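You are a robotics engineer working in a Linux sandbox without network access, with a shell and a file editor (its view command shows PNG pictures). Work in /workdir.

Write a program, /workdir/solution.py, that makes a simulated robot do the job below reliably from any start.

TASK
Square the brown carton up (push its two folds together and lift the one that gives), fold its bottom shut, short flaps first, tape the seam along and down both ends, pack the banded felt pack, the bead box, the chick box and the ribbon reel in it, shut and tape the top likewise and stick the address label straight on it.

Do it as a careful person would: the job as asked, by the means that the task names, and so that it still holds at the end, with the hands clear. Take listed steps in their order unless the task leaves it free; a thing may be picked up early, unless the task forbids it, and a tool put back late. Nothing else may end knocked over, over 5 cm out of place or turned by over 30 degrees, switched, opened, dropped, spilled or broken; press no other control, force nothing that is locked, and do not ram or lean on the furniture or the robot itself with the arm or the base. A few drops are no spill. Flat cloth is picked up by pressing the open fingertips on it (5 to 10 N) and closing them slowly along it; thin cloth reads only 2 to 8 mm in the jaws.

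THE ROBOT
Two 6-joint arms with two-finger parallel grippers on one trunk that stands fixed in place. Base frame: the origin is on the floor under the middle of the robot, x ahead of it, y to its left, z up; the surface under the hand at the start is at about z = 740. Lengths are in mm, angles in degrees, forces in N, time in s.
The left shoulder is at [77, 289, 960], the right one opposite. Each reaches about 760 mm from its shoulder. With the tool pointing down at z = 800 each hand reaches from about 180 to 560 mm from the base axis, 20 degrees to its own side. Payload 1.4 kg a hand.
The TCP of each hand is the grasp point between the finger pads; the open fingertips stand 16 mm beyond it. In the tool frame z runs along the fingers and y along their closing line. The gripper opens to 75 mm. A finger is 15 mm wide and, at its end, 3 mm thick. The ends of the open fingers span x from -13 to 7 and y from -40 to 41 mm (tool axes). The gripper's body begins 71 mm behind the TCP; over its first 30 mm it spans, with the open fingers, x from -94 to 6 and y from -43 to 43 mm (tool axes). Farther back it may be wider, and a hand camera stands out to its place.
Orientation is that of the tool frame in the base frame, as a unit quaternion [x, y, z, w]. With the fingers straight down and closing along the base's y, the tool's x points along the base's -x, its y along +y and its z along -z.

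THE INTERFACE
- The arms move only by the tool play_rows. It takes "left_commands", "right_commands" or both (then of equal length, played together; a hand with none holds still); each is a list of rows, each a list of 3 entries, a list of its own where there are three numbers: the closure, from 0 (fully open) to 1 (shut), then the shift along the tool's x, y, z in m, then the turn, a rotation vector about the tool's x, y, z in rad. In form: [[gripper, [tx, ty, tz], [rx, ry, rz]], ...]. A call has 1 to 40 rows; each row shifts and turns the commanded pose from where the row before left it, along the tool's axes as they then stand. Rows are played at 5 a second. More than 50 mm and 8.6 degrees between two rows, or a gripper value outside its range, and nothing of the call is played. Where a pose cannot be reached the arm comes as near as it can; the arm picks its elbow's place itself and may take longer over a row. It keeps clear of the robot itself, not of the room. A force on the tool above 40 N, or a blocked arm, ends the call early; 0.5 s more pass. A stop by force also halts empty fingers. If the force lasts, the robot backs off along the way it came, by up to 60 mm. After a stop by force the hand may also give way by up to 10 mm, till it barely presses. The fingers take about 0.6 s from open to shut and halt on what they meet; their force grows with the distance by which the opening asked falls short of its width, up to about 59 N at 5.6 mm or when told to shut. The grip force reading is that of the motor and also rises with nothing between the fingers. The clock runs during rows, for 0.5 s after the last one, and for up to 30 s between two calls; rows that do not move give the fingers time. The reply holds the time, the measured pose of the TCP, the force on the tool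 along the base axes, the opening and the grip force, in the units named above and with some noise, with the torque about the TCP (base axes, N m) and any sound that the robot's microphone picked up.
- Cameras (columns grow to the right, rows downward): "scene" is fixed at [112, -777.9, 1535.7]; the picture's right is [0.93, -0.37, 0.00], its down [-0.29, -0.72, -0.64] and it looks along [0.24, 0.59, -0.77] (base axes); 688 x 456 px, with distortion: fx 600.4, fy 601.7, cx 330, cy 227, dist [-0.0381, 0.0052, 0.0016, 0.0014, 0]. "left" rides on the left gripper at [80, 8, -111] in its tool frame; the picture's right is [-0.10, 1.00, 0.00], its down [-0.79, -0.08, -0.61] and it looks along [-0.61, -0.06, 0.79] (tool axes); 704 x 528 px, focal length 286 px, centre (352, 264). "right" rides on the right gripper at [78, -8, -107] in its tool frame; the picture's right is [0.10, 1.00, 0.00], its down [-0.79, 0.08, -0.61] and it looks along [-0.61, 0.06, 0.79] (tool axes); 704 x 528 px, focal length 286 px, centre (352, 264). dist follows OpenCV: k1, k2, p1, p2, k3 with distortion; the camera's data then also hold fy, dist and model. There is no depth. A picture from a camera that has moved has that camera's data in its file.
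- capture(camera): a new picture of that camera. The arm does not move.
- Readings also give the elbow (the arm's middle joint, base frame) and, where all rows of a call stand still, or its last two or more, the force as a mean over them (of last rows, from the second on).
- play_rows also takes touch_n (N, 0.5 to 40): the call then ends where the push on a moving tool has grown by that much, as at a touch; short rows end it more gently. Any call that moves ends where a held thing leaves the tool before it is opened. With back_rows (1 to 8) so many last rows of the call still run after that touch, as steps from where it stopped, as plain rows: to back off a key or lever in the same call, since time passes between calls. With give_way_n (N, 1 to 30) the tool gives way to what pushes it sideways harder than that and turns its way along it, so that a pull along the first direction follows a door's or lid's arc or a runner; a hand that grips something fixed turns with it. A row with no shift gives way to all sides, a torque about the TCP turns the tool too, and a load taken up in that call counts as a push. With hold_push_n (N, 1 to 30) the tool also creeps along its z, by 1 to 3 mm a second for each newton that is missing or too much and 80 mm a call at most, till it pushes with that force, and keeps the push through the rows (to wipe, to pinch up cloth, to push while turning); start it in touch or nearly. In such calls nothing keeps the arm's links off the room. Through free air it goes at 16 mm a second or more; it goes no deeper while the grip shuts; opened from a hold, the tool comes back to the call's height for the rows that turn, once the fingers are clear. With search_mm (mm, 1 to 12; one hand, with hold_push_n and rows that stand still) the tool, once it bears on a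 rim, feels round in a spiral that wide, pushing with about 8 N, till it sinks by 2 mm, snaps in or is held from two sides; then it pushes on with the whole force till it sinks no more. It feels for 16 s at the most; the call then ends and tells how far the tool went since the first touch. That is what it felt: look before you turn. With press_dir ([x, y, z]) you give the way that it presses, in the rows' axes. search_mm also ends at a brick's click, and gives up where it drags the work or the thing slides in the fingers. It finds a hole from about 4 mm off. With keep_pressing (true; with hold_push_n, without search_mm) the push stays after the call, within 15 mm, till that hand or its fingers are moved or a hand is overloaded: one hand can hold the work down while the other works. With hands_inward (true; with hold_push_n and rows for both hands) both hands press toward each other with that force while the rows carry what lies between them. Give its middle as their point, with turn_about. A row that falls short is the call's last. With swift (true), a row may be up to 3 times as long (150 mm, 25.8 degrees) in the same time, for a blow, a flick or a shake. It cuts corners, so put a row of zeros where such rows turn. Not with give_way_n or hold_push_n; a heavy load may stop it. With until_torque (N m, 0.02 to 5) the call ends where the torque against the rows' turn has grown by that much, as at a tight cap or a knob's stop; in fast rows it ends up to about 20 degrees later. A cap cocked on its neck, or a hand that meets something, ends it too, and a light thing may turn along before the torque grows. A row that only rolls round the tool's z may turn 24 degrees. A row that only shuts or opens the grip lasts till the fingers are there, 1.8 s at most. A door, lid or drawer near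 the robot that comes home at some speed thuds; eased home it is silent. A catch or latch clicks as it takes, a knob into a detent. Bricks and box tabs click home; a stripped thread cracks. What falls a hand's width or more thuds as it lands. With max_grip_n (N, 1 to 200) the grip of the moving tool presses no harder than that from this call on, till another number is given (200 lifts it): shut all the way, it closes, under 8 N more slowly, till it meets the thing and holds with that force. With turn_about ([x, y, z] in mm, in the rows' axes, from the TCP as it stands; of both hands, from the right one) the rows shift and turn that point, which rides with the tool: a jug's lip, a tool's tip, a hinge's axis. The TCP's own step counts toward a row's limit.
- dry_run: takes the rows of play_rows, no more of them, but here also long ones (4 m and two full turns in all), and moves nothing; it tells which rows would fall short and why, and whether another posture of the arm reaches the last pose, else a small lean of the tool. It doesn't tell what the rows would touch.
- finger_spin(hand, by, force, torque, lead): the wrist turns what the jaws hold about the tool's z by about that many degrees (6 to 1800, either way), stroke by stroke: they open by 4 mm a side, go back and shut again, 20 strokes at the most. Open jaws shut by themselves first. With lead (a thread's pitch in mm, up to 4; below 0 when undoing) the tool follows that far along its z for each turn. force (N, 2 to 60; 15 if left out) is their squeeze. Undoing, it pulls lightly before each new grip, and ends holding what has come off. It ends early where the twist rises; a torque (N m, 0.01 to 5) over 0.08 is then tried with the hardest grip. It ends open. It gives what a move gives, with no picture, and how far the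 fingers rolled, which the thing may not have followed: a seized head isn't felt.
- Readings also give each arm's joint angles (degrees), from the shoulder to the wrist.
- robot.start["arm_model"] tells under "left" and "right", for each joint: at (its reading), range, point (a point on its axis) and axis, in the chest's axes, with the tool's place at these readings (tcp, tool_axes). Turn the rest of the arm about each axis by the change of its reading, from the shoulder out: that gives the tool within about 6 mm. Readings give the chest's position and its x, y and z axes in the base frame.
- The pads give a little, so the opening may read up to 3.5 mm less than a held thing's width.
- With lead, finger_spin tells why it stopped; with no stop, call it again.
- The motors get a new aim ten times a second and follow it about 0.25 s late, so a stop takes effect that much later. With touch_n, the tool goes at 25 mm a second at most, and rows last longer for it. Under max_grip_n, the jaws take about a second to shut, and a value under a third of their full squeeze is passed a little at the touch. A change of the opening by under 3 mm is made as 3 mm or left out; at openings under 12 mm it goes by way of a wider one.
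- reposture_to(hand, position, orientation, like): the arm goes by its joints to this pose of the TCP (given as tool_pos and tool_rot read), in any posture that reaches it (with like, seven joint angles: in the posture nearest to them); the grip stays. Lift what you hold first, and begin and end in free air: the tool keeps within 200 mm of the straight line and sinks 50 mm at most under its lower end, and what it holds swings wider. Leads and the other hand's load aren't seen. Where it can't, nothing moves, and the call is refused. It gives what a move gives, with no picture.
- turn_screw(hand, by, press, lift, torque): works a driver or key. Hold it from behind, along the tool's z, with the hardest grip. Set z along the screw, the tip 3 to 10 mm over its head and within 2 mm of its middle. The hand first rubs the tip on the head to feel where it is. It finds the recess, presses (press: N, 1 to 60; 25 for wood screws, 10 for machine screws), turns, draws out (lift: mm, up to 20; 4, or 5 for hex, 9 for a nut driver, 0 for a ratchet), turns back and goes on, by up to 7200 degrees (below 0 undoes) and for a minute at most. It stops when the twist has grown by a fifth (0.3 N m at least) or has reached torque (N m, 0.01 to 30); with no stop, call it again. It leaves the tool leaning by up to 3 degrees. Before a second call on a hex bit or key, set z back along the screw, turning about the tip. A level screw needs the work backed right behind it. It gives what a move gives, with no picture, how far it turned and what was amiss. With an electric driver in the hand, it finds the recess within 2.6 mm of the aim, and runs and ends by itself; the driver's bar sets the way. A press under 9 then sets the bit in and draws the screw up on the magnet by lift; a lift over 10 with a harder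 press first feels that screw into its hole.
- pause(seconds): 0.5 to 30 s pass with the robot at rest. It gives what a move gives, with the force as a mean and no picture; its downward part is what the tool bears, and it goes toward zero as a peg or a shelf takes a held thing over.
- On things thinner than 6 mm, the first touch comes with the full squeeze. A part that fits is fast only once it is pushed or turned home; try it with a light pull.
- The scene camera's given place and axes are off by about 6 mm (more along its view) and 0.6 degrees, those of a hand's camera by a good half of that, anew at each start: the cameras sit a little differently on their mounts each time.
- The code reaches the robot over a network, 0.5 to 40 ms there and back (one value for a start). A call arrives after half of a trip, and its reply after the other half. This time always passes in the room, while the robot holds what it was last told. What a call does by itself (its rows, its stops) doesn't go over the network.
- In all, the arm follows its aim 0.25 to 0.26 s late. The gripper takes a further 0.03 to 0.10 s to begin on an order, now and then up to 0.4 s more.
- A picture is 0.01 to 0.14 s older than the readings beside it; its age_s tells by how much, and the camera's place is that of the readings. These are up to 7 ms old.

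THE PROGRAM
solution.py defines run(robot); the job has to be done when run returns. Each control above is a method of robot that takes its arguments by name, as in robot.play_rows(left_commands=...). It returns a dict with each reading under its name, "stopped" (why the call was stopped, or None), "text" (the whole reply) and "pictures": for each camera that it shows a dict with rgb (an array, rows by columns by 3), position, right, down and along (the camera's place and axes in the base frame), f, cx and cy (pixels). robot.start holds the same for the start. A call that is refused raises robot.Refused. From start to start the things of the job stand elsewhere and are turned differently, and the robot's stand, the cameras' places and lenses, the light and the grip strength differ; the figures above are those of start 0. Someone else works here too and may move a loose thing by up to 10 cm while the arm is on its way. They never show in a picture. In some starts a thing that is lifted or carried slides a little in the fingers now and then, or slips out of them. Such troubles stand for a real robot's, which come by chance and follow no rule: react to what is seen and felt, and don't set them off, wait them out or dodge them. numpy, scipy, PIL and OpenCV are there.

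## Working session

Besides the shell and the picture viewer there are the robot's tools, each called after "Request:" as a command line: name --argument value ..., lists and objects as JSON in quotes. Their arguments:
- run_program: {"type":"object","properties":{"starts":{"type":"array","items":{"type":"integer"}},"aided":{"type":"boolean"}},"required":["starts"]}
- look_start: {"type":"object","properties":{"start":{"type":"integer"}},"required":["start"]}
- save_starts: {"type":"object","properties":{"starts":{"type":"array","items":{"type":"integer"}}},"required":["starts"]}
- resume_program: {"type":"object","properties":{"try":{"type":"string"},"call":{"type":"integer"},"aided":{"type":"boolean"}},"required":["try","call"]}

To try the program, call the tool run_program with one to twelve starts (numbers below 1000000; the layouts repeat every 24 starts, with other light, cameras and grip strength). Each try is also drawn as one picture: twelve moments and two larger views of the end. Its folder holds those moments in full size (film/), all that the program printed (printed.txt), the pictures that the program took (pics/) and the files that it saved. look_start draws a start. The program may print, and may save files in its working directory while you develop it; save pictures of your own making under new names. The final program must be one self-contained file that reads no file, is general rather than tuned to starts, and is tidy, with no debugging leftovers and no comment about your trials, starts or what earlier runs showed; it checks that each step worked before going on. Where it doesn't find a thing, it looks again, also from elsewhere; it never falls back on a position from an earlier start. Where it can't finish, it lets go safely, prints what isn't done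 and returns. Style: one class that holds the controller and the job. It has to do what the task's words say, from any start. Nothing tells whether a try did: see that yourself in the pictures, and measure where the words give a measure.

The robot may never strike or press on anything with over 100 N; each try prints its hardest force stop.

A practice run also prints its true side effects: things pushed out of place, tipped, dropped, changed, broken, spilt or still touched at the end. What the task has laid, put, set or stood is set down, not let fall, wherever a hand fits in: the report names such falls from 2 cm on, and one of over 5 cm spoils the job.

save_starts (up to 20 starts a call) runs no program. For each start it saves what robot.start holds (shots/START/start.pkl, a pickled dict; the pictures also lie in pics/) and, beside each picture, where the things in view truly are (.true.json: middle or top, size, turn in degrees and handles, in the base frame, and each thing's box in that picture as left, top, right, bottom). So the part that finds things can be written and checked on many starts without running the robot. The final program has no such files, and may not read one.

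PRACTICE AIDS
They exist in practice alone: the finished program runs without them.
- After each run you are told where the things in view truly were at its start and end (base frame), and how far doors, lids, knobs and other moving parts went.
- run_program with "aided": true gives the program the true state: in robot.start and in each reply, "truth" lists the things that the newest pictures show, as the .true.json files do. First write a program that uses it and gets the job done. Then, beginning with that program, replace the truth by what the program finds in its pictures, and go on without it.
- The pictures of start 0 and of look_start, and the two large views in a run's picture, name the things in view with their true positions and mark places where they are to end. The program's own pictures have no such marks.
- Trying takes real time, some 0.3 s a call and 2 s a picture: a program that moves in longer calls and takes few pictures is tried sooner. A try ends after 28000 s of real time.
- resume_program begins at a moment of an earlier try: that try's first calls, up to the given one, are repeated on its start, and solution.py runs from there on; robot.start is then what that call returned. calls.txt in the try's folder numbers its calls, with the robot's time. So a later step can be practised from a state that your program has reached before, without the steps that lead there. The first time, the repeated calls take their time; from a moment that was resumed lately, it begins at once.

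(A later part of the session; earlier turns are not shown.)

```bash
cd /workdir; cat src/35_look.py src/38_room.py
```

```text
    # ------------------------------------------------------------------ seeing

    def view(self, hand):
        """A new picture; the table in the camera's first one sets what counts as white."""
        picture = self.call("capture", camera=hand)["pictures"][hand]
        if hand not in self.white:
            view = View(hand, self.angles(hand), picture, 1)
            colours = view.sample(view.rgb, view.pixels(MAP[60:130, 60:250], self.error[hand])).reshape(-1, 3)
            colours = colours[np.ptp(colours, axis=1) < 0.22 * colours.max(1)]
            self.white[hand] = np.median(colours[colours.sum(1) > 0.7 * np.percentile(colours.sum(1), 80)], 0)
        return View(hand, self.angles(hand), picture, self.white[hand])

    def from_above(self, views, masks, height):
        """A map of the share of the views in whose masks each spot at a height above the table lies."""
        votes, seen, points = 0, 0.02, MAP + height * Z
        for view, mask in zip(views, masks):
            pixels = view.pixels(points, self.error[view.hand])
            sight = view.camera(self.error[view.hand])[0] - points
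            weight = unit(sight)[..., 2] ** 4 * np.nan_to_num(view.sample(mask | (1 - view.hidden()), pixels))
            votes, seen = votes + weight * np.nan_to_num(view.sample(mask, pixels)), seen + weight
        return np.float32(votes / seen)

    def search(self, views, name):
        """Places and turns at which a thing's colour shows from above, the best first."""
        model, scores = rigid_model(name, (0, 0, 0)), []
        top = max(centre[2] + np.abs(axes[2]) @ half for centre, axes, half in model["shape"](model["guess"]))
        share = self.from_above(views, [view.patches(model["colour"]) for view in views], top - TABLE - 3)
        grid = np.stack(np.meshgrid(*[np.arange(-80, 81) * MAP_STEP] * 2, 0, indexing="ij"), -1)[:, :, 0]
        for deg in TURNS[name]:
            gaps = block_gaps(grid, [footprint(block) for block in model["shape"]((0, 0, deg))])
            inside, ring = gaps < 2, (gaps > 8) & (gaps < 30)
            scores.append(cv2.filter2D(share, -1, inside / inside.sum() - 0.7 * ring / ring.sum(), borderType=cv2.BORDER_CONSTANT))
        scores = np.array(scores)
        for _ in range(3):
            way, *cell = np.unravel_index(scores.argmax(), scores.shape)
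            yield vec(*MAP[tuple(cell)][:2], TURNS[name][way])
            scores[:, np.linalg.norm(MAP - MAP[tuple(cell)], axis=-1) < 70] = -1

    def fit(self, views, models, slack, gates=GATES, hints=()):
        """Fit things to the outlines in some views, and with them the errors of the arms that took the views.

        A model holds a colour, a function that gives blocks, a guess of its arguments and how far they may be off.
        Gates tell, in falling order, by how many pixels an outline may miss. A hint gives residuals of an arm's errors.
        Tells for each thing its arguments and how many points of outline agree with it.
        """
        hands = {view.hand for view in views}
        state = {**{name: model["guess"] for name, model in models.items()}, **{hand: self.error[hand] for hand in hands}}
        guess, spread = {**state, **self.calibration}, {**{name: model["spread"] for name, model in models.items()}, **dict.fromkeys(hands, slack)}
        edges = {name: [view.outline(model["colour"]) for view in views] for name, model in models.items()}
        owner = {name: np.repeat(np.arange(len(views)), [edge.shape[1] for edge in edges[name]]) for name in models}
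        edges = {name: np.concatenate(edges[name], 1) for name in models}

        def misses(state, chosen, side=0):
            origins, axes = (np.array(part) for part in zip(*[view.camera(state[view.hand]) for view in views]))
            return [views[0].focal * ray_gaps(origins[owner[name][some]], apply(axes[owner[name][some]], edges[name][side, some]),
                                              models[name]["shape"](state[name])) for name, some in chosen.items()]

        def residuals(state):
            return np.concatenate([weights * np.concatenate(misses(state, chosen))] + [hint(state) for hint in hints]
                                  + [(state[key] - guess[key]) / spread[key] for key in state])

        every = {name: np.arange(len(owner[name])) for name in models}
        for gate in gates:
            chosen, weights = {}, []
            for name, miss, outer in zip(models, misses(state, every), misses(state, every, 1)):
                some = np.flatnonzero((np.abs(miss) < 2.5 * gate) & (outer - miss > 0.5))
                chosen[name] = some = some[::1 + len(some) // 500]
                trust = 1 / (1 + (miss[some] / gate) ** 2) ** 2
                total = np.bincount(owner[name][some], trust, len(views))[owner[name][some]]
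                weights.append(np.sqrt(trust * np.minimum(8 / total, 0.5)) / max(0.7, gate / 6))
            weights, free = np.concatenate(weights), [(key, step) for key in state for step in np.diag(spread[key]) if step.max() > 0.02]
            now = residuals(state)
            slopes = np.array([residuals({**state, key: state[key] + step / 100}) - now for key, step in free]).T * 100
            for (key, step), amount in zip(free, np.linalg.lstsq(slopes, -now, rcond=None)[0]):
                state[key] = state[key] + amount * step
        self.error = {**self.error, **{hand: state[hand] for hand in hands}}
        return {name: (state[name], np.sum((np.abs(miss) < 1.5) & (outer - miss > 0.5)))
                for name, miss, outer in zip(models, misses(state, every), misses(state, every, 1))}

    def match(self, views, colour, blocks):
        """How well blocks agree with the views, up to 1: their colour fills them and ends at their outline."""
        pixels = np.stack(np.meshgrid(np.arange(3, 704, 5), np.arange(3, 528, 5)), -1).reshape(-1, 2)
        counts = np.zeros((2, 2))
        for view in views:
            origin, axes = view.camera(self.error[view.hand])
            gaps = view.focal * ray_gaps(origin[None], view.rays(pixels) @ axes.T, blocks)
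            filled, plain, hidden = (image[pixels[:, 1], pixels[:, 0]] for image in (view.patches(colour), view.mask(colour), view.hidden()))
            shown = (hidden == 0) | (plain == 1)
            for row, (zone, right) in enumerate((((-12 < gaps) & (gaps < -2), filled), ((2 < gaps) & (gaps < 12), 1 - plain))):
                counts[row] += right[zone & shown].sum(), (zone & shown).sum()
        return (counts[:, 0] / (counts[:, 1] + 3)).sum() - 1

    def best_fit(self, views, model, shifts, slack=0 * SLACK):
        """Fit a thing from several guesses; tells how well the best fit matches, and its arguments."""
        fits = []
        for shift in shifts:
            guess = model["guess"] + np.pad(shift, (0, len(model["guess"]) - 3))
            self.error = {**self.error, **{view.hand: self.calibration[view.hand] for view in views}}
            arguments, count = self.fit(views, {"thing": {**model, "guess": guess}}, slack + 0.001)["thing"]
            fits.append((count, arguments, self.error))
        _, arguments, self.error = max(fits, key=lambda fit: fit[0])
        return self.match(views, model["colour"], model["shape"](arguments)), arguments

    def find(self, views, name):
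        """Search the whole table for a thing; tells how well it matches, and its place."""
        turns = (0, 45, 90, 135) if name.endswith("box") else (0,)
        fits = []
        for place in self.search(views, name):
            fits.append(self.best_fit(views, rigid_model(name, place), [deg * Z for deg in turns]))
            if fits[-1][0] > FAIR_MATCH:
                break
        return max(fits, key=lambda fit: fit[0])

    def right_way_round(self, views, place):
        """The flat carton's outline is the same after half a turn, but the slots between its flaps lie off its middle."""
        other = vec(*place[:2] + 2 * HALF_WIDTH * heading(place[2])[:2], place[2] + 180)
        across, along = combinations((-100, -85, -70, 70, 85, 100), range(34, 47, 2))
        slots = np.column_stack([along, across, 10 + 0 * along]).reshape(6, -1, 3)

        def darkness(place):
            origin, axes = on_table(place)
            values = np.vstack([view.sample(view.value, view.pixels(origin + slots @ axes.T, self.error[view.hand])) for view in views])
            return np.nanmedian(values.min(1) / values.max(1))

        return min((place, other), key=darkness)

    def note(self, name, place):
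        self.places[name] = place
        self.blocks.update(bulk(name, place))

    def expect(self, box, upper, lower, skew=0.0):
        """Note the opened carton's pose, the angles of its flaps and its skew."""
        self.box, self.bends = box, np.r_[skew, upper, lower]
        self.forget("carton")
        self.blocks.update({f"carton {number}": block for number, block in enumerate(placed(panels(skew, upper, lower), *box))})

    def model(self, name):
        return carton_model(self.box, self.bends) if name == "carton" else rigid_model(name, self.places[name])

    def adopt(self, name, arguments):
        if name == "carton":
            centre, axes = self.box
            self.expect((vec(*arguments[:2], centre[2]), turn(Z, arguments[2]) @ axes), arguments[4:8], arguments[8:], arguments[3])
        else:
            self.note(name, arguments)

    def corners(self, name):
        """Points that move with a thing."""
        model = self.model(name)
        return np.array([centre for centre, _, _ in model["shape"](model["guess"])[:4]])

    def overview(self, target):
        """Views of a spot from afar, one from each hand that is free."""
        sight, tasks = ATTITUDES @ SIGHT, {}
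        for hand in SIDE:
            if not self.holding[hand]:
                wish = unit(0.5 * X - 0.8 * SIDE[hand] * Y - 1.4 * Z)
                place = target - 340 * sight
                dislike = 40 * (1 - sight @ wish) + ((self.solve(hand, place, ATTITUDES, CAMERA) - PARKED) ** 2).sum(1) / 2500
                tasks[hand] = dict(knots=[dict(place=place, axes=ATTITUDES, dislike=dislike, blocks=self.surroundings())],
                                   point=CAMERA, opening=STROKE)
        ways = self.plan_both("look", tasks) if len(tasks) == 2 else {
            hand: self.plan_one(hand, "look", **task) for hand, task in tasks.items()}
        self.arrive(ways)
        return [self.view(hand) for hand in ways]

    def glance(self, name, hands):
        """Look at a thing from where the hands are; tells whether it shows near its place."""
        views, model = [self.view(hand) for hand in hands], self.model(name)
        score, arguments = self.best_fit(views, {**model, "spread": np.minimum(model["spread"], 3)}, [0 * Z], SLACK)
        if score < GOOD_MATCH:
            score, arguments = self.best_fit(views, model, [0 * Z], SLACK)
        if name == "carton":
            self.error = dict(self.calibration)
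            return score > FAIR_MATCH and np.abs(arguments - model["guess"])[:3] @ vec(1, 1, 2) < 20
        if score > FAIR_MATCH:
            self.note(name, arguments)
        return score > FAIR_MATCH

    def locate(self, name):
        """Look at a thing from afar; where it doesn't show near its place, search for it, at last from all round."""
        model = self.model(name)
        for look in (lambda: self.overview(self.corners(name).mean(0)), self.tour):
            views = look()
            score, arguments = self.best_fit(views, model, [0 * Z])
            if score < GOOD_MATCH:
                other = self.best_fit(views, model, SHIFTS) if name == "carton" else self.find(views, name)
                score, arguments = other if other[0] > score + 0.05 else (score, arguments)
            if score > FAIR_MATCH:
                return self.adopt(name, self.right_way_round(views, arguments) if name == "flat carton" else arguments)
        raise Trouble(f"the {name} can't be found as it should be")

    def tour(self):
        """Views of the whole table from both hands."""
        views = []
        for hand in ("right", "left"):
            self.park(OTHER[hand])
            for q in SURVEY[hand]:
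                with suppress(Trouble):
                    self.travel({hand: vec(*q)}, {hand: STROKE})
                    views.append(self.view(hand))
        return views

    def survey(self, views):
        """Find all things, and with them the errors of both arms."""
        hints = [fingertip_hint([view for view in views if view.hand == hand]) for hand in SIDE]
        name = "flat carton"
        place = self.fit(views, {name: rigid_model(name, next(self.search(views, name)))}, UNKNOWN, GATES, hints)[name][0]
        self.calibration = self.error
        models = {name: rigid_model(name, self.right_way_round(views, place))}
        models.update({name: rigid_model(name, self.find(views, name)[1]) for name in TURNS if name not in models})
        self.calibration = dict.fromkeys(SIDE, np.zeros(15))
        for name, (place, _) in self.fit(views, models, UNKNOWN, GATES[2:], hints).items():
            self.note(name, place)
        self.calibration = self.error
        bare = self.from_above(views, [np.uint8((view.saturation < 0.12) & (view.value > 0.55)) for view in views], 0) > 0.6
        covered = block_gaps(MAP, [footprint(block) for name, place in self.places.items() for block in bulk(name, place).values()]) < 0
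        top = cv2.morphologyEx(np.uint8(bare | covered), cv2.MORPH_CLOSE, np.ones((15, 15)))
        self.inland = MAP_STEP * cv2.distanceTransform(np.pad(top, 1), cv2.DIST_L2, 5)[1:-1, 1:-1]
        return {name: self.match(views, model["colour"], model["shape"](self.places[name])) for name, model in models.items()}

    # ------------------------------------------------------------------ making room

    def ashore(self, block):
        """How far a level block stays from the table's edge; beyond it, zero."""
        cells = np.round((spots(block) - MAP[0, 0])[:, :2] / MAP_STEP).astype(int)
        return self.inland[tuple(np.clip(cells, 0, vec(*self.inland.shape).astype(int) - 1).T)].min()

    def gap(self, names, zones):
        """How far some things stay from some zones."""
        return min(block_gaps(spots(block), zones).min() for name in names for block in bulk(name, self.places[name]).values())

    def work_zones(self, work):
        """Where the opened carton stands while it is shut, is turned over, and stands while it is packed."""
        return [patch((*work, WORK_AZIMUTH), -135, 135, 100), patch((*work, 0), -125, 115, 95), patch(PACKING, -125, 125, 95)]

    def flat_zones(self, goal):
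        """Where the flat carton and the fingers go as it is drawn to a place, squared there and taken to be shut."""
        start, squared = self.places["flat carton"], vec(*goal[:2] + SLIDE * heading(goal[2])[:2], goal[2])
        return ([patch(between(start, goal, share), -110, 260, 124) for share in np.linspace(0.1, 1, 6)] + [patch(goal, -145, 290, 25)]
                + [patch(place, -115, 115, 120) for place in np.linspace(squared, (*self.work, WORK_AZIMUTH - 180), 4)[:3]])

    def choose_work(self):
        """The place at which both hands can shut the carton and at which it has the most room."""

        def dislike(work):
            zones = self.work_zones(work)
            return (np.linalg.norm((work - WORK) / vec(15, 30)) ** 2 + np.maximum(25 - self.gap(["feeder"], zones), 0) / 3
                    + (self.ashore(patch((*work, WORK_AZIMUTH), -100, 100, 65)) == 0) * (450 - work[0]) / 5
                    + sum(self.gap([name], zones) < 0 for name in GOODS))

        self.work = min(WORK + np.column_stack(combinations((-10, 0, 10), range(-45, 31, 15))), key=dislike)

    def awkwardness(self, goal):
        """How ill a place suits the squaring: for the arms' reach, the table's edge and the things that are in the way."""
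        steps = [(2, 0, 0, 14, 0), (2, 18, 1, 0, 0), (30, 6, 0, 0, 0), (80, 4, 0, 0, 0), (105, 4, 0, 0, SLIDE)]
        ways, zones = self.squaring(on_table(goal), steps, dict.fromkeys(SIDE, 0)), self.flat_zones(goal)
        fixed = self.surroundings("table", "carton", *GOODS)
        shortfalls = [(16 - margin(way["aims"]).min()) / 5 for way in ways.values()]
        shortfalls += [(30 - self.clearance(hand, way["q"], fixed, way["opening"]).min()) / 10 for hand, way in ways.items()]
        shortfalls += [(15 - self.gap(["feeder", "gun"], zones)) / 6, (15 - self.gap(["feeder"], [patch(goal, SLIDE - 195, 0, 124)])) / 6,
                       (370 - goal[0]) / 15, 3 * (self.ashore(patch(goal, -125, 270, 70)) == 0)]
        return (np.maximum(shortfalls, 0) ** 2).sum()

    def squaring_place(self):
        """The flat carton's own place if that will do, else the best one near it."""
        place = self.places["flat carton"]
        best = min(np.column_stack(combinations(range(350, 451, 20), range(-240, -89, 25), (-96, -90))),
                   key=lambda goal: self.awkwardness(goal) + np.linalg.norm(goal - place) / 100 + np.linalg.norm(goal - FLAT_PLACE) / 70
                   + 0.7 * sum(self.gap([name], self.flat_zones(goal)) < 10 for name in GOODS))
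        return place if self.awkwardness(place) < self.awkwardness(best) + 2.5 else best

    def free_places(self, name, zones, near):
        """Places for a thing that lie clear of the zones and of the other things, the roomiest and nearest first."""
        others = [footprint(block) for block in self.surroundings("table", name)]
        x, y, azimuth = combinations(np.arange(200, 620, 15), np.arange(-110, 380, 15), range(-90, 90, 30))
        points = np.column_stack([x, y, 0 * x + TABLE])[:, None] + spots((0 * Z, np.eye(3), GOODS[name])) @ np.swapaxes(turn(Z, azimuth), 1, 2)
        room = block_gaps(points, others).min(1)
        free = block_gaps(points, others + zones).min(1) > 20
        dislike = np.maximum(55 - room, 0) / 8 + np.hypot(x - near[0], y - near[1]) / 60
        for index in np.flatnonzero(free)[np.argsort(dislike[free])]:
            place = vec(x[index], y[index], azimuth[index])
            if self.ashore(bulk(name, place)[name]) > 14:
                yield place

    def tidy(self, zones):
        for name in sorted(GOODS, key=lambda name: self.places[name][1]):
            if self.gap([name], zones) < 8:
                self.move_thing(name, self.free_places(name, zones, STORE))

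    def plan_drag(self, goal):
        """Ways on which both hands press on the flat carton, far apart, and draw it toward a place."""
        start = self.places["flat carton"]
        most = 45 / max(abs(goal[2] - start[2]), 45)
        steps = ((0, 50, 0), (0, 4, 0), (0, 0, 7), (0.33, 0, 7), (0.67, 0, 7), (1, 0, 7), (1, 4, 0), (1, 50, 0))
        poses = [on_table(between(start, goal, share * most)) for share, _, _ in steps]
        tools, blocks, choices = ATTITUDES[ATTITUDES[:, 2, 2] < -cos(30)], self.surroundings("carton", "table"), []
        for arm in DRAG_ARMS:
            arm = arm * np.sign((poses[3][1] @ arm)[1])
            with suppress(Trouble):
                choices.append(self.plan_both("draw the carton", {hand: dict(point=TIP, opening=0, touching=True, knots=[
                    press_knot(origin + axes @ (vec(HALF_WIDTH, 0, 7 + height) + SIDE[hand] * arm), Z, force, blocks, tools)
                    for (origin, axes), (_, height, force) in zip(poses, steps)]) for hand in SIDE}))
                choices[-1]["left"]["cost"] += (200 - np.linalg.norm(arm)) / 4
        return min(choices, key=lambda ways: sum(way["cost"] for way in ways.values()), default={"left": None})

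    def make_room(self):
        """Move the goods that are in the way, and draw the flat carton to where the hands can square it."""
        self.choose_work()
        for _ in range(6):
            goal = self.squaring_place()
            self.tidy(self.work_zones(self.work) + self.flat_zones(goal))
            start = self.places["flat carton"]
            if goal is start:
                return
            self.follow(self.approach("flat carton", lambda: self.plan_drag(goal)), range(1, 8))
            self.note("flat carton", between(start, goal, 45 / max(abs(goal[2] - start[2]), 45)))
            self.locate("flat carton")
        raise Trouble("the flat carton doesn't come to where it has room")
```

```bash
cd /workdir; cat src/40_square.py src/50_turn.py src/60_fold.py
```

```text
    # ------------------------------------------------------------------ squaring the carton

    def squaring(self, flat, steps, heights):
        """Ways on which the fingertips push the two folds together while the right one follows its fold up.

        The hands lean, with the jaws so far open that one fingertip stands on the table while the other is level with
        the fold. A step holds the wall's angle, the push, the right hand's lift, a gap to the folds and a slide.
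        """
        origin, (along, away, _) = flat[0], flat[1].T
        deg, push, lift, gap, slide = np.array(steps, float).T
        low = origin + times(slide - HALF_LENGTH, along) + CARD * Z
        high = low + times(2 * HALF_LENGTH + 2 * HALF_WIDTH * cos(deg), along) + times(2 * HALF_WIDTH * sin(deg), Z)
        diagonal, risen, slope = unit(high - low), np.clip((deg - 20) / 70, 0, 1.3), np.tan(np.radians(GAUGE_LEAN))
        climb = np.clip(deg - 55, 0, 20)
        plans = {"left": (low + times(climb * cos(deg) - gap, along) + times(climb * sin(deg), Z),
                          times(slope + 0.8 * risen, along) + times(0.15 * risen, away),
                          times(push * (diagonal @ along), along) - times(3 * (gap <= 0) * (deg < 50), Z)),
                 "right": (high + times(gap, along), times(0.45 * risen, away) - slope * along,
                           times(lift, Z) - times(push, diagonal))}
        ways = {}
        for hand, (place, lean, force) in plans.items():
            q = self.solve(hand, place + times(heights[hand], Z), frame(lean - Z, -away), GAUGE_TIP[hand])
            ways[hand] = dict(q=q, aims=self.loaded(hand, q, force, GAUGE_TIP[hand]), opening=GAUGE[hand])
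        return ways

    def open_up(self):
        """Push the folds together, lift the right one past the square and slide the carton to where it has room."""
        ways = self.approach("flat carton", lambda: self.squaring(
            on_table(self.places["flat carton"]), [(2, 0, 0, 14, 0)] * 3, dict.fromkeys(SIDE, vec(55, 20, -11))))
        flat = on_table(self.places["flat carton"])
        self.follow(ways, [1, 2], mm=6)
        heights = {hand: self.pose(hand, point=GAUGE_TIP[hand])[0][2] - self.pose(hand, ways[hand]["q"][2], GAUGE_TIP[hand])[0][2] - 11
                   for hand in SIDE}
        steps = [(deg, push, lift, 0, 0) for deg, push, lift in (
            (2, 0, -3), (2, 3, -3), (2, 6, -2), (2, 12, 0), (2, 18, 1), (5, 18, 1), (9, 18, 1), (13, 14, 1), (20, 9, 0),
            (30, 6, 0), (45, 4, 0), (60, 4, 0))]
        steps += [(deg, 4, 0, 0, share * SLIDE) for deg, share in ((70, 0), (80, 0), (88, 0.5), (96, 1), (105, 1))]
        self.follow(self.squaring(flat, steps, heights), range(len(steps)), deg=2.5)
        return flat[0] + SLIDE * flat[1][:, 0], flat[1]

    def overbend(self, flat):
        """The right fingertip bends the walls far past the square, so that they spring back to it."""
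        origin, (along, away, _) = flat[0], flat[1].T
        self.lift_off("left", 70 * Z - 90 * along)
        self.park("left")
        deg = vec(112, 120, 127, 133, 137, 128, 120, 112, 104, 96, 88)
        radius = 2 * HALF_WIDTH + np.where(np.arange(11) > 4, 1.2 * np.maximum(125 - deg, 0), 0)
        place = origin + times(HALF_LENGTH + radius * cos(deg), along) + times(CARD + radius * sin(deg), Z)
        q = self.solve("right", place, self.pose("right")[1], GAUGE_TIP["right"])
        force = times(np.where(np.arange(11) > 4, np.clip((deg - 105) / 12, 0, 3), 4), -Z)
        ways = {"right": dict(q=q, aims=self.loaded("right", q, force, GAUGE_TIP["right"]))}
        self.track(ways, [0, 1, 2, 3, 4, 4], gain=0.5, most=7, mm=12)
        self.call("pause", seconds=20)
        self.follow(ways, range(5, 11), mm=18)
        self.lift_off("right", 30 * Z + 60 * along)

    def square(self):
        flat = self.open_up()
        self.overbend(flat)
        self.expect(lying(flat[0][:2], self.places["flat carton"][2] + 180), OPEN, OPEN)
        self.locate("carton")

    # ------------------------------------------------------------------ turning the carton

    def flight(self, start, goal, roll, ends, size):
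        """Poses (share of the way, centre, axes) in which the carton goes clear of the table, rolling about its x."""
        (centre, axes), (end_centre, end_axes) = start, goal
        swing = Rotation.from_matrix(end_axes @ (axes @ turn(X, roll)).T).as_rotvec()
        path = [(share, centre + (end_centre - centre) * share,
                 Rotation.from_rotvec(swing * share).as_matrix() @ axes @ turn(X, roll * share))
                for share in np.linspace(0, 1, 3 + int(abs(roll) / 18))]
        lifts = [TABLE + 20 - lowest_point(whole_carton(box, ends, size)) for _, *box in path]
        return [(share, c + Z * lift, a) for lift, (share, c, a) in zip(lifts, path)]

    def plan_stand(self, hand, start, goal, ends, size, bend=28.0):
        """A way on which one hand takes the lying carton by its upper near flap and stands it up.

        The hand comes from above, so the jaws first bend the flap up; the carton follows as it is lifted.
        """
        centre, axes = start
        hinge = vec(0, CARD / 2 - size[1], -HALF_HEIGHT)
        tilted = axes @ turn(X, -bend)
        taken = centre + axes @ hinge - tilted @ hinge, tilted
        slant, side, along = combinations(range(-72, 73, 6), (1, -1), (-30, -15, 0, 15, 30))
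        fingers = times(cos(slant), Z) + times(sin(slant), X)
        grip = frame(fingers, times(side, np.cross(Y, fingers)))
        point = hinge - (FLAP - 12) * Z + times(along, X)
        steps = ([(taken[0] + rise * Z, tilted, back, start) for rise, back in ((-18, 60), (-16, -12), (6, -12))]
                 + [(c, a, 0, (c, a)) for _, c, a in self.flight(taken, goal, bend - 90, ends, size)]
                 + [(goal[0] - 3 * Z, goal[1], 0, goal), (*goal, 50, goal)])
        knots = [dict(place=c + apply(a, point - back * fingers), axes=a @ grip, dislike=np.abs(along) / 60,
                      blocks=self.surroundings("carton") + tube(box, hinge, ends, size)) for c, a, back, box in steps]
        return self.plan(hand, knots, 0 * Z, 64, PARKED, rigid=True)

    def stand_up(self, goal, ends, size):
        """Stand the lying carton up; its poses go with the size, which tells whether it lies lengthwise or crosswise."""
        twist = turn(Z, -90 * (size is CROSSWISE))
        ways = self.approach("carton", lambda: self.best_hand(
            lambda hand: self.plan_stand(hand, (self.box[0], self.box[1] @ twist), goal, ends, size)))
        (hand, way), = ways.items()
        last = len(way["q"]) - 1
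        self.follow(ways, [1, 2])
        if not 0.8 < self.jaws(hand, 0) < 8:
            raise Trouble("the fingers missed the flap")
        self.holding[hand] = True
        self.follow(ways, range(3, last), mm=12, deg=4)
        self.holding[hand] = False
        self.jaws(hand, 30)
        self.follow(ways, [last], mm=12)
        self.expect(upright(goal[0], goal[1] @ twist.T), OPEN, self.bends[1:5])
        self.locate("carton")

    def plan_lay(self, start, goal, driver, squeeze=8.0):
        """Ways on which the hands lift the carton by its long walls, roll it a quarter turn and set it down.

        The driver's open fingertips turn it; the other hand's shut ones are the bearing opposite. Both hold only
        with their ends, so the fingers have to point nearly straight at the walls.
        """
        ends, spot, bearing = (FLAP, 2), vec(0, -15, 15), OTHER[driver]
        steps = ([(0, *start, gap, force, 0) for gap, force in ((28, 0), (3, 0), (0, squeeze))]
                 + [(*pose, 0, squeeze, 0.5) for pose in self.flight(start, goal, -90, ends, CROSSWISE)]
                 + [(1, goal[0] - 2 * Z, goal[1], 0, squeeze, 0)] + [(1, *goal, gap, 0, 0) for gap in (3, 28)])
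        spin, first, last = combinations(range(0, 360, 10), range(-24, 25, 8), range(-24, 25, 8))
        knots = {hand: [] for hand in SIDE}
        for share, c, a, gap, force, weight in steps:
            blocks = self.surroundings("carton") + [whole_carton((c, a), ends, CROSSWISE)]
            pitch, up = first + (last - first) * share, times(cos(spin), Y) + times(sin(spin), Z)
            choices = {driver: a @ frame(times(sin(pitch), up) + SIDE[driver] * times(cos(pitch), X), up),
                       bearing: ATTITUDES[SIDE[bearing] * ATTITUDES[:, :, 2] @ a[:, 0] > cos(36)]}
            for hand, choice in choices.items():
                out = -SIDE[hand] * a[:, 0]
                knot = press_knot(c + out * (CROSSWISE[0] + gap) + a @ spot, out, force, blocks, choice)
                knots[hand].append({**knot, "force": knot["force"] + weight * Z, "dislike": 8 * knot["dislike"]})
        return self.plan_both("turn the carton", {
            driver: dict(knots=knots[driver], point=TIP, opening=56, rigid=True, touching=True),
            bearing: dict(knots=knots[bearing], point=TIP, opening=0, touching=True)})

    def lay_down(self):
        """Both hands give the standing carton a quarter turn on to its right end."""

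        def planner():
            start, choices = (self.box[0], self.box[1] @ turn(Z, -90)), []
            for ahead, azimuth in ((30, 80), (60, 70), (60, 80), (0, 85)):
                goal = lying(start[0][:2] + vec(ahead, 0), azimuth, CROSSWISE)
                for driver in SIDE:
                    with suppress(Trouble):
                        choices.append({hand: {**way, "goal": goal} for hand, way in self.plan_lay(start, goal, driver).items()})
            return min(choices, key=lambda ways: sum(way["cost"] for way in ways.values()), default={"left": None})

        ways = self.approach("carton", planner)
        self.follow(ways, range(1, len(ways["left"]["q"])), mm=10, deg=3.5)
        centre, axes = ways["left"]["goal"]
        self.expect((centre, axes @ turn(Z, 90)), SHUT, OPEN)
        self.locate("carton")

    # ------------------------------------------------------------------ folding the flaps

    def approach_flaps(self, what, knots, opening, touching=True):
        """Bring both hands to the start of ways whose knots a function gives for each of them."""
        return self.approach("carton", lambda: self.plan_both(what, {
            hand: dict(knots=knots(hand), point=TIP, opening=opening, touching=touching) for hand in SIDE}))

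    def see_flaps(self, upper):
        self.expect(self.box, upper, self.bends[5:], self.bends[0])
        self.locate("carton")

    def fold_short(self):
        """Both hands hook the short flaps and draw them in against each other, so that the carton stays put.

        A skew carton is pushed near its sharp corners, which squares it as the flaps go in.
        """
        steps = ((-12, 0, 45), (-12, 0, 0), (0, 1, 0), (12, 2, 0), (28, 4, 0), (45, 4.5, 0), (62, 4.5, 0),
                 (80, 4.5, 0), (94, 4.5, 0), (70, 1, 0), (42, 0, 0), (38, 0, 30))

        def knots(hand):
            blocks = self.surroundings("carton") + open_carton(self.box, {"far": -3, "near": -3})
            return [hook_knot(self.box, hand, deg, 55, force, blocks, 30, 0.9 * self.bends[0], rise) for deg, force, rise in steps]

        ways = self.approach_flaps("fold the short flaps", knots, 30)
        self.track(ways, range(1, 9), gain=0.5, most=9)
        self.call("pause", seconds=2)
        self.follow(ways, range(9, len(steps)), mm=15)
        self.see_flaps((48, 48, 0, 0))

    def crease_short(self):
        """Each hand pinches a short flap far down toward its wall, so that it stays level when it springs back."""
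        wide, narrow = 54, 26
        steps = ((16, -52, 0), (16, -25, 0.5), (16, 0, 3), (16, 14, 4.5), (16, 26, 4.5), (narrow / 2 - CARD / 2, 40, 4.5))

        def knots(hand):
            blocks = self.surroundings("carton") + open_carton(self.box, {"far": 0, "near": 0})[2:]
            return [pinch_knot(self.box, hand, *step, blocks) for step in steps]

        ways = self.approach_flaps("crease the short flaps", knots, wide, touching=False)
        trim = self.track(ways, range(1, 5))
        trim = self.track(ways, [5, 5], trim, opening=narrow)
        self.call("pause", seconds=22)
        self.track(ways, [4], trim, opening=wide)
        self.follow(ways, [2, 1, 0], mm=15)
        self.see_flaps((90, 90, 0, 0))

    def fold_long(self):
        """Both hands push the long flaps down together and hold them till they have taken a set."""
        steps = ((-22, 58, 0), (-6, 58, 0), (5, 58, 2), (13, 59, 4), (21, 60, 5), (30, 61, 5), (40, 61, 5),
                 (50, 60, 5), (62, 57, 5), (75, 54, 5.5), (88, 50, 6), (62, 57, 0), (35, 61, 0), (10, 70, 0))

        def knots(hand):
            return [fold_knot(self.box, {"left": "far", "right": "near"}[hand], deg, radius, force, self.surroundings("carton")
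                              + open_carton(self.box, dict(zip(FLAPS, (90, 90, max(deg, 0), max(deg, 0)))))) for deg, radius, force in steps]

        ways = self.approach_flaps("fold the long flaps", knots, 0)
        self.track(ways, range(1, 11))
        self.call("pause", seconds=15)
        self.follow(ways, range(11, len(steps)), mm=15)
        self.see_flaps((90, 90, 47, 47))
```

```bash
cd /workdir; cat src/70_tape.py src/80_pack.py src/90_job.py
```

```text
    # ------------------------------------------------------------------ the tape gun

    def gun_grip(self, place, grip, heights):
        """Joint angles of the right arm for a grip on the lying gun, at these heights above it."""
        (origin, axes), (point, tool) = lying_gun(place), grip
        return self.solve("right", origin + apply(axes, point) + times(heights, Z), axes @ tool)

    def grasp_gun(self, grip):
        way = self.approach("gun", lambda: {"right": dict(q=self.gun_grip(self.places["gun"], grip, [70, 0]), opening=48)})["right"]
        self.settle("right", way["q"][1])
        if not 17 < self.jaws("right", 0) < 27:
            self.release_gun(self.places["gun"], grip)
            raise Trouble("the fingers missed the tape gun's handle")
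        self.forget("gun")

    def release_gun(self, place, grip):
        self.let_go("right", 48)
        self.play({"right": self.gun_grip(place, grip, [30, 70]) + self.sag["right"]}, mm=20)
        self.note("gun", place)

    def slide_gun(self, choose):
        """Turn and slide the lying gun to the place that a function chooses; tells where it lay."""
        self.grasp_gun(TURNING_GRIP)
        start, goal = self.places["gun"], choose()
        way = [self.gun_grip(between(start, goal, share, ROLL), TURNING_GRIP, height)
               for share, height in zip(np.linspace(0, 1, 6), (4, 6, 6, 6, 6, 0))]
        self.play({"right": way + self.sag["right"]}, mm=12, deg=4)
        self.release_gun(goal, TURNING_GRIP)
        return start

    def handy_place(self):
        """A place near the gun's own at which the hand can take it with the camera toward the nose, as taping needs."""
        start = self.places["gun"]
        places = [start + step for step in np.column_stack(combinations((0, -40, -80), (0,), range(-20, 91, 5)))]
        places = [place - np.pad(((turn(Z, place[2]) - turn(Z, start[2])) @ ROLL)[:2], (0, 1)) for place in places]

        def room(place):
            least = min(margin(self.gun_grip(place, grip, [height, 0])).min() for grip, height in ((TAPING_GRIP, 90), (TURNING_GRIP, 70)))
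            return min(least, 18) - np.abs(place - start) @ vec(0.03, 0, 0.02)

        return max(places, key=room)

    def take_gun(self):
        self.grasp_gun(TAPING_GRIP)
        gun = lying_gun(self.places["gun"])
        position, tool = self.pose("right")
        point, axes = TAPING_GRIP
        held = tool.T @ gun[1]
        held = frame(held[:, 2] - Y * held[1, 2], held[:, 0] - Y * held[1, 0])
        self.gun_in_hand = -held @ (gun[1].T @ (position - gun[0]) * vec(1, 0, 1) + point * Y), held
        self.holding["right"] = True
        self.load["right"] = np.column_stack([self.gun_in_hand[0] + GUN_BALLS[:, :3] @ held.T, GUN_BALLS[:, 3]])
        if not self.play({"right": self.gun_grip(self.places["gun"], TAPING_GRIP, [40, 90]) + self.sag["right"]}, mm=12):
            raise Trouble("the tape gun slipped")

    def gun_aim(self, origin, axes, force=0 * Z, weight=GUN_WEIGHT):
        """The aim at which the held gun's roller stands at a place and pushes with a force."""
        point, held = self.gun_in_hand
        q = self.solve("right", origin, axes @ held.T, point)
        return self.loaded("right", q, force, point) + self.loaded("right", q, weight * Z, point + held @ GUN_MASS) - q

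    def lay_gun(self):
        origin, axes = lying_gun(self.places["gun"])
        self.travel({"right": self.gun_aim(origin + 60 * Z, axes)})
        self.play({"right": [self.gun_aim(origin + 8 * Z, axes), self.gun_aim(origin, axes, weight=0)]}, mm=8)
        self.release_gun(self.places["gun"], TAPING_GRIP)

    # ------------------------------------------------------------------ taping

    def roll(self, lane, along, height, tilt, into=None, push=0.0, feel=True, mm=6.0):
        """One step of the roller in the plane of the seam: it pushes into a face and keeps its place otherwise.

        The lane holds the carton's pose, the force found so far and how far off its faces were felt.
        """
        centre, axes = lane["box"]
        point = self.gun_in_hand[0]
        place, force = vec(along, 0, height) + lane["shift"], lane["force"]
        if into is not None:
            force = force + into * (push - force @ into)
        if not self.play({"right": [self.gun_aim(centre + axes @ place, axes @ rolling(tilt), axes @ force)]}, mm=mm):
            raise Trouble("the tape gun was stopped")
        lane["heard"] += str(self.reading["heard"]).replace(",", " ").split()
        miss = place - axes.T @ (self.pose("right", point=point)[0] - centre)
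        motion = self.jacobian("right", self.angles("right"), point) @ axes
        lane["force"] = force + 0.8 * np.linalg.solve(1000 * motion.T @ (motion / STIFFNESS[:, None]), miss)
        if into is not None and feel:
            lane["shift"] = np.clip(lane["shift"] - into * (miss @ into), -12, 12)

    def roller_angles(self, lane, along, height, tilt):
        centre, axes = lane["box"]
        return self.gun_aim(centre + axes @ vec(along, 0, height), axes @ rolling(tilt), weight=0)

    def new_lane(self):
        centre, axes = self.box
        return dict(box=(centre, axes * vec(-1, -1, 1)), force=0 * Z, shift=0 * Z, heard=[])

    def hold_flaps(self):
        """The left hand's open fingertips shut both long flaps and hold the carton down."""

        def planner():
            blocks = self.surroundings("carton") + [whole_carton(self.box, (FLAP, 0))]
            knots = [hold_knot(self.box, *step, blocks) for step in ((75, 0), (45, 0), (25, 6), (10, 11), (0, 16))]
            beside = self.roller_angles(self.new_lane(), -98, HALF_HEIGHT + CARD / 2 + ROLLER, -5)
            return {"left": self.plan("left", knots, TIP, 60, beside, rigid=True, touching=True)}

        self.track(self.approach("carton", planner), range(1, 5), gain=0.5, most=20)
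        self.expect(self.box, SHUT, self.bends[5:])

    def hold_top(self, beside):
        """The left hand's shut fingertips hold the carton down on its tape, out of the gun's way."""
        centre, axes = self.box
        blocks = self.surroundings("carton") + [whole_carton(self.box, (FLAP, 0))]
        tools = ATTITUDES[ATTITUDES[:, 2, 2] < -cos(45)]
        ways = []
        for along, across in ((0, 10), (25, 10), (0, 35), (25, 35)):
            spot = centre + axes @ vec(along, across, HALF_HEIGHT + CARD / 2)
            knots = [press_knot(spot + height * Z, Z, force, blocks, tools) for height, force in ((40, 0), (3, 0), (0, 15))]
            ways.append(self.plan("left", knots, TIP, 0, dict(q=beside, opening=22), rigid=True, touching=True))
        if not any(ways):
            raise Trouble("the left hand finds no way to hold the carton")
        way = min(filter(None, ways), key=lambda way: way["cost"])
        self.arrive({"left": way})
        self.follow({"left": way}, [1, 2])

    def lift_off(self, hand, shift):
        position, axes = self.pose(hand)
        self.play({hand: self.solve(hand, position + np.array([10 * Z, shift]), axes) + self.sag[hand]}, mm=15)

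    def tape(self):
        """With the gun in hand, tape up the right end wall, along the seam and down the left end wall, and cut."""
        self.hold_flaps()
        (centre, axes), lane = self.box, self.new_lane()
        wall, top = OUTSIDE[0] + ROLLER, HALF_HEIGHT + CARD / 2 + ROLLER
        self.travel({"right": self.gun_aim(centre + lane["box"][1] @ vec(-152, 0, -5), lane["box"][1] @ rolling(-3))})
        for along in (-145, -134):
            self.roll(lane, along, -5, -3)
        for height, push in ((-5, 3), (-5, 4.5), (-5, 6), (12, 5.5), (30, 5), (43, 4.5), (48, 2)):
            self.roll(lane, -wall, height, -3, X, push)
        if "rip" not in lane["heard"]:
            raise Trouble("the tape didn't take on the end wall")
        for along, height in ((-wall - 2, 58), (-122, top + 1)):
            self.roll(lane, along, height, -3, X, 1, feel=False)
        for along, push in ((-106, 4), (-95, 8), (-80, 9)):
            self.roll(lane, along, top, -3, -Z, push)
        self.lift_off("left", 60 * Z - 50 * axes[:, 0])
        self.park("left")
        for along, tilt in ((-55, -12), (-25, -22), (5, -32), (35, -42), (65, -50), (90, -52)):
            self.roll(lane, along, top, tilt, -Z, 8, mm=8)
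        self.hold_top([self.roller_angles(lane, *step) for step in ((90, top, -52), (wall, -3, -52), (wall, -3, -25))])
        for along, push in ((99, 7), (105, 4), (118, 1)):
            self.roll(lane, along, top, -52, -Z, push, feel=False)
        lane["force"][2] = 0
        self.roll(lane, wall + 1, 50, -52, -X, 0, feel=False)
        for height, push in ((44, 2), (41, 5), (27, 5.5), (12, 5.5), (-1, 5.5)):
            self.roll(lane, wall, height, -52, -X, push)
        for height, tilt in ((-1, -44), (-2, -37), (-3, -31), (-3, -25), (0, -18), (2, -12)):
            if "snap" not in lane["heard"]:
                self.roll(lane, wall, height, tilt, -X, 3.5, feel=False)
        if "snap" not in lane["heard"]:
            raise Trouble("the tape wasn't cut")
        self.roll(lane, wall + 5, 0, -40, -X, 0, feel=False)
        self.roll(lane, wall + 40, 40, -40, mm=12)
        self.lift_off("left", 50 * Z)
        self.park("left")

    # ------------------------------------------------------------------ the goods

    def plan_pick(self, hand, name, place, lean):
        """A way down to a thing, which the jaws take across its width; the hand leans by so much at the most."""
        centre, axes, half = bulk(name, place)[name]
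        slanted = lean > 0
        tilt, roll, spin, aside = combinations(np.arange(-lean, lean + 1, 4), (-10, 0, 10) if slanted else (0,), spins(half),
                                               (-1, 0, 1) if slanted and half[0] > half[1] else (0,))
        tool = axes @ turn(Z, spin) @ DOWN @ turn(Y, tilt) @ turn(X, roll)
        tip = TIP + times(np.where(half[0] > half[1], 4, -1), X)
        depth = np.minimum(13 + np.abs(roll) / 2 + np.abs(tilt) / 10, 2 * half[2] - 5 - np.abs(roll) / 2 - 10 * np.abs(sin(tilt)))
        place = centre + times(half[2] - depth, Z) + times(aside * (half[0] - 17), axes[:, 0])
        knots = [dict(place=place + times(height, unit(Z - tool[:, :, 2])), axes=tool, blocks=self.surroundings(name),
                      dislike=np.abs(tilt) / 6 + np.abs(roll) / 3 + 6 * np.abs(aside)) for height in (80, 40, 0)]
        return self.plan(hand, knots, tip, min(2 * half[1] + 22, STROKE), PARKED, rigid=True, touching=True)

    def pick(self, hand, name, lean):
        """Take a thing and tell its centre and axes in the tool's frame."""
        way = self.approach(name, lambda: {hand: self.plan_pick(hand, name, self.places[name], lean)})[hand]
        centre, axes, half = self.blocks[name]
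        self.follow({hand: way}, [1], mm=15)
        self.settle(hand, way["q"][2])
        position, tool = self.pose(hand)
        squeeze, give = (9, 18) if name == "felt pack" else (20, 8)
        if not -give < self.jaws(hand, 0, max_grip_n=squeeze) - 2 * half[1] < 4:
            self.let_go(hand, way["opening"])
            self.follow({hand: way}, [1, 0], mm=20)
            raise Trouble(f"the fingers missed the {name}")
        point, held = tool.T @ (centre - position) * vec(1, 0, 1), frame(tool[2] * vec(1, 0, 1), X + 0.01 * Z)
        balls = filled(half)
        self.holding[hand], self.load[hand] = True, np.column_stack([point + balls[:, :3] @ held.T, balls[:, 3]])
        self.forget(name)
        self.follow({hand: way}, [1, 0], mm=20)
        return point, held

    def let_go(self, hand, opening):
        self.holding[hand], self.load[hand] = False, np.zeros((0, 4))
        self.jaws(hand, opening, max_grip_n=200)

    def plan_set(self, hand, name, grip, place):
        """A way on which a held thing comes down on the table."""
        (point, held), (centre, axes, half) = grip, bulk(name, place)[name]
        knots = [dict(place=centre + height * Z, axes=axes @ turn(Z, spins(half)) @ held.T, blocks=self.surroundings("table"))
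                 for height in (70, 20, 0)]
        return self.plan(hand, knots, point, 2 * half[1] + 14, self.angles(OTHER[hand]), rigid=True)

    def move_thing(self, name, places):
        """Take a thing to the first of some places that the hand can reach."""
        hand, = self.best_hand(lambda hand: self.plan_pick(hand, name, self.places[name], MOST_LEAN))
        grip = self.pick(hand, name, MOST_LEAN)
        for place in chain(places, [self.places[name]]):
            way = self.plan_set(hand, name, grip, place)
            if way:
                break
        else:
            raise Trouble(f"there is no room for the {name}")
        self.arrive({hand: {**way, "opening": 0}})
        self.follow({hand: way}, [1], mm=15)
        self.settle(hand, way["q"][2])
        self.let_go(hand, way["opening"])
        self.note(name, place)
        self.follow({hand: way}, [1, 0], mm=20)

    def plan_stow(self, box, name, grip):
        """A way on which the right hand lowers a thing into the carton.

        The short flaps will sweep both ends of the carton, so the things lie in two stacks across its middle. The
        hand nearly fills the carton; it leans so as to reach the sides.
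        """
        (centre, axes), (point, held), half = box, grip, GOODS[name]
        side, out, under = STOWAGE[name]
        floor = TABLE + FLOOR + (2 * GOODS[under][2] if under else 0)
        last = axes @ turn(X, side * 18) @ frame(-Z, -X)
        place = vec(*centre[:2], floor + 3 + np.abs(last[2] @ held) @ half) + axes @ vec(6, side * out, 0) - last @ (point * Z)
        blocks = self.surroundings("carton") + open_carton(box, dict.fromkeys(FLAPS, 0))
        knots = []
        for height in (205, 170, 135, 105, 80, 60, 40, 22, 0):
            pitch, ahead, back, rise = combinations(np.arange(0, height / 5 + 1, 5), np.arange(0, height / 6 + 1, 8),
                                                    np.linspace(0, min(height / 3, out), 4), (0,) if height else (0, 3, 6, 9))
            knots.append(dict(place=place + times(height + rise, Z) + times(ahead, axes[:, 0]) - times(side * back, axes[:, 1]),
                              axes=axes @ turn(X, side * 18) @ turn(Y, -pitch) @ frame(-Z, -X), blocks=blocks, dislike=rise / 3))
        way = self.plan("right", knots, 0 * Z, 2 * half[1] + 7, PARKED)
        return way and {**way, "opening": 0}

    def stow(self, name, grip):
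        ways = self.approach("carton", lambda: {"right": self.plan_stow(self.box, name, grip)})
        self.follow(ways, [1, 2], mm=16)
        trim = self.track(ways, range(3, 9), gain=0.5, most=4, mm=12)
        self.let_go("right", 2 * GOODS[name][1] + 7)
        self.follow(ways, range(7, -1, -1), trim=trim, mm=16)

    def plan_shift(self, hand, start, goal):
        """A way on which one hand takes the open carton by a flap and slides it to another place."""
        (centre, axes), (end, end_axes) = start, goal
        flap, slant, side = combinations(range(4), range(-48, 49, 6), (1, -1))
        out = np.array([sign * np.eye(3)[axis] for axis, sign in FLAPS.values()])[flap.astype(int)]
        fingers = times(sin(slant), np.cross(Z, out)) - times(cos(slant), Z)
        grip, point = frame(fingers, times(side, np.cross(out, fingers))), out * (OUTSIDE - CARD / 2) + (SHORT_CREASE + FLAP - 14) * Z
        swing = arctan(*(axes[:, [1, 0]].T @ end_axes[:, 0]))
        knots = []
        for share, back in [(0, 65), (0, 0), (0.33, 0), (0.67, 0), (1, 0), (1, 65)]:
            c, a = centre + share * (end - centre), turn(Z, share * swing) @ axes
            knots.append(dict(place=c + apply(a, point - back * fingers), axes=a @ grip, dislike=np.abs(slant) / 40,
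                              blocks=self.surroundings("carton") + open_carton((c, a), dict.fromkeys(FLAPS, 0))))
        return self.plan(hand, knots, 0 * Z, 44, PARKED, rigid=True)

    def shift(self, goal):
        ways = self.approach("carton", lambda: self.best_hand(lambda hand: self.plan_shift(hand, self.box, goal)))
        hand, = ways
        self.settle(hand, ways[hand]["q"][1])
        if not 0.8 < self.jaws(hand, 0) < 8:
            raise Trouble("the fingers missed the flap")
        self.follow(ways, [2, 3, 4], mm=10)
        self.jaws(hand, 44)
        self.follow(ways, [5], mm=15)
        self.expect(goal, self.bends[1:5], self.bends[5:])
        self.locate("carton")

    def handovers(self, name):
        """Places beside the carton from which the right hand can take a thing upright."""
        for y, x, azimuth in zip(*combinations((-40, -70, -10, 20), (400, 370, 430), (-20, -45, 5, 30, -70))):
            if self.ashore(bulk(name, (x, y, azimuth))[name]) > 10 and self.plan_pick("right", name, (x, y, azimuth), 0):
                yield vec(x, y, azimuth)

    def pack(self, name):
        for _ in range(3):
            if not self.plan_pick("right", name, self.places[name], 0):
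                self.move_thing(name, chain(self.handovers(name), self.free_places(name, [], WORK)))
        self.stow(name, self.pick("right", name, 0))

    # ------------------------------------------------------------------ the job

    def look_round(self):
        """Find all things; what stands behind them is kept clear of as a whole."""
        self.blocks.update(things=(vec(500, 0, TABLE + 40), np.eye(3), vec(450, 900, 45)),
                           back=(vec(800, -250, 885), np.eye(3), vec(190, 330, 145)))
        missing = [name for name, score in self.survey(self.tour()).items() if score < FAIR_MATCH]
        if missing:
            raise Trouble(f"the {missing[0]} can't be found")
        self.forget("things")
        self.blocks["back"] = vec(self.places["feeder"][0] + 300, -100, 885), np.eye(3), vec(200, 500, 145)

    def ready_gun(self):
        self.gun_home = self.slide_gun(self.handy_place)

    def return_gun(self):
        self.slide_gun(lambda: self.gun_home)

    def seal(self):
        self.take_gun()
        self.tape()
        self.lay_gun()
        self.see_flaps((90, 90, 80, 80))

    def steps(self):
        shut = [self.fold_short, self.crease_short, self.fold_long, self.seal]
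        return ([self.look_round, self.ready_gun, self.make_room, self.square,
                 lambda: self.stand_up(standing(self.work, WORK_AZIMUTH, HALF_HEIGHT + FLAP + 3), (FLAP, FLAP), OUTSIDE)] + shut
                + [self.lay_down, lambda: self.stand_up(standing(PACKING[:2], PACKING[2] - 90, HALF_HEIGHT + 5), (FLAP, 2), CROSSWISE)]
                + [lambda name=name: self.pack(name) for name in STOWAGE]
                + [lambda: self.shift((vec(*self.work, self.box[0][2]), turn(Z, WORK_AZIMUTH - 180)))] + shut + [self.return_gun])
```

```bash
cd /workdir; cat ed.py; python3 - <<'E'
import re
s=open('dev.py').read()
s=s.replace("    __lt__=__gt__=__le__=__ge__=lambda a,b:True\n","    __lt__=__gt__=__le__=__ge__=lambda a,b:True\n    __sub__=__add__=lambda a,b:a\n")
s=s.replace("""def load_state(run,call):
    return pickle.load(open(glob.glob('/workdir/runs/%03d_*/state/%d.pk'%(run,call))[0],'rb'))""","""def load_state(run,call,start='*'):
    return pickle.load(open(glob.glob('/workdir/runs/%03d_start%s/state/%d.pk'%(run,start,call))[0],'rb'))""")
open('dev.py','w').write(s)
E
cat > /tmp/a1.py <<'E'
import sys; sys.path.insert(0,'/workdir')
from x3 import *
for k in map(int,sys.argv[1:]):
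    g=Blind(k); g.say=lambda *a:0
    go(g,0,2); g.choose_work(); goal=g.places['flat carton']
    steps = [(2, 0, 0, 14, 0), (2, 18, 1, 0, 0), (30, 6, 0, 0, 0), (80, 4, 0, 0, 0), (105, 4, 0, 0, SLIDE)]
    ways=g.squaring(on_table(goal), steps, dict.fromkeys(SIDE, 0))
    print(k,f0(goal),'feeder',f0(g.places['feeder']),'awk %.1f'%g.awkwardness(goal),'->',f0(g.squaring_place()))
    for h,w in ways.items():
        c,r=g.balls(h,w['q'],w['opening'])
        print('   ',h,'margin %.0f'%margin(w['aims']).min(),' '.join('%s %s'%(n,f0((block_gaps(c,[b])-r).min(-1))) for n,b in g.blocks.items() if not n.startswith(('table','carton',*GOODS)) and (block_gaps(c,[b])-r).min()<30), f0(g.clearance(h,w['q'],[g.blocks['mast']],w['opening'])))
E
python3 /tmp/a1.py 0 1 2 3 4 6 10 12
```

```text
def sub(f,*pairs):
    f='/workdir/src/'+[n for n in sorted(__import__('os').listdir('/workdir/src')) if n.startswith(str(f))][0] if isinstance(f,int) else f
    s=open(f).read()
    for a,b in zip(pairs[::2],pairs[1::2]):
        assert a in s,(f,a); s=s.replace(a,b)
    open(f,'w').write(s)
def cut(f,a,b,new):
    f='/workdir/src/'+[n for n in sorted(__import__('os').listdir('/workdir/src')) if n.startswith(str(f))][0] if isinstance(f,int) else f
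    s=open(f).read(); i=s.index(a); j=s.index(b,i+1) if b else len(s); open(f,'w').write(s[:i]+new+s[j:])
0 [300 -189 -86] feeder [518 106 -90] awk 51.0 -> [350 -115 -90]
    left margin 44 beam [7 8 5 -6 -5] [147 148 145 135 138]
    right margin 18 gun roll [-11 -10 61 189 190] gun nose [21 30 93 226 228] [181 175 141 49 36]
1 [446 -100 -90] feeder [631 161 -90] awk 15.6 -> [370 -90 -96]
    left margin 44 feeder label [19 30 24 17 53] [209 213 216 222 219]
    right margin 17 gun roll [-7 2 63 191 191] gun nose [18 26 85 214 218] [172 172 150 147 148]
2 [370 -120 -75] feeder [598 152 -105] awk 18.1 -> [370 -115 -96]
    left margin 41  [187 188 186 169 174]
    right margin 10 gun roll [-11 -9 63 189 191] gun nose [25 34 93 223 228] [179 177 152 114 111]
3 [408 -252 -178] feeder [517 57 -90] awk 296.7 -> [350 -165 -90]
    left margin -28  [164 162 164 149 139]
    right margin -31 beam [-66 -66 -40 67 64] [-81 -81 -79 21 22]
4 [430 -145 -99] feeder [643 84 -116] awk 11.6 -> [390 -115 -96]
    left margin 34 feeder [24 33 28 25 53] feeder label [34 47 39 21 57] [208 211 215 223 214]
    right margin 29 gun roll [-3 7 72 194 199] [168 167 138 112 107]
6 [526 -141 -83] feeder [641 116 -107] awk 81.9 -> [410 -115 -96]
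    left margin 2 feeder [-0 9 1 -13 28] feeder label [15 28 20 3 36] [217 215 216 223 214]
    right margin -18 gun roll [-3 5 57 177 173] gun nose [16 21 77 201 201] [165 164 149 170 188]
10 [372 -269 -97] feeder [513 14 -89] awk 27.8 -> [350 -215 -90]
    left margin 11 feeder [20 33 23 -0 38] feeder label [35 49 40 17 34] [170 167 170 178 168]
    right margin 10 gun roll [-11 -11 60 186 187] gun nose [20 29 90 221 225] [185 182 157 102 95]
12 [443 -227 -99] feeder [506 31 -89] awk 93.8 -> [350 -240 -96]
    left margin -20 back [11 19 9 17 35] feeder [-5 -1 -5 -22 12] feeder label [5 14 13 -6 21] [192 189 192 200 190]
    right margin 13 gun roll [-8 5 71 200 201] [176 174 151 125 123]
```

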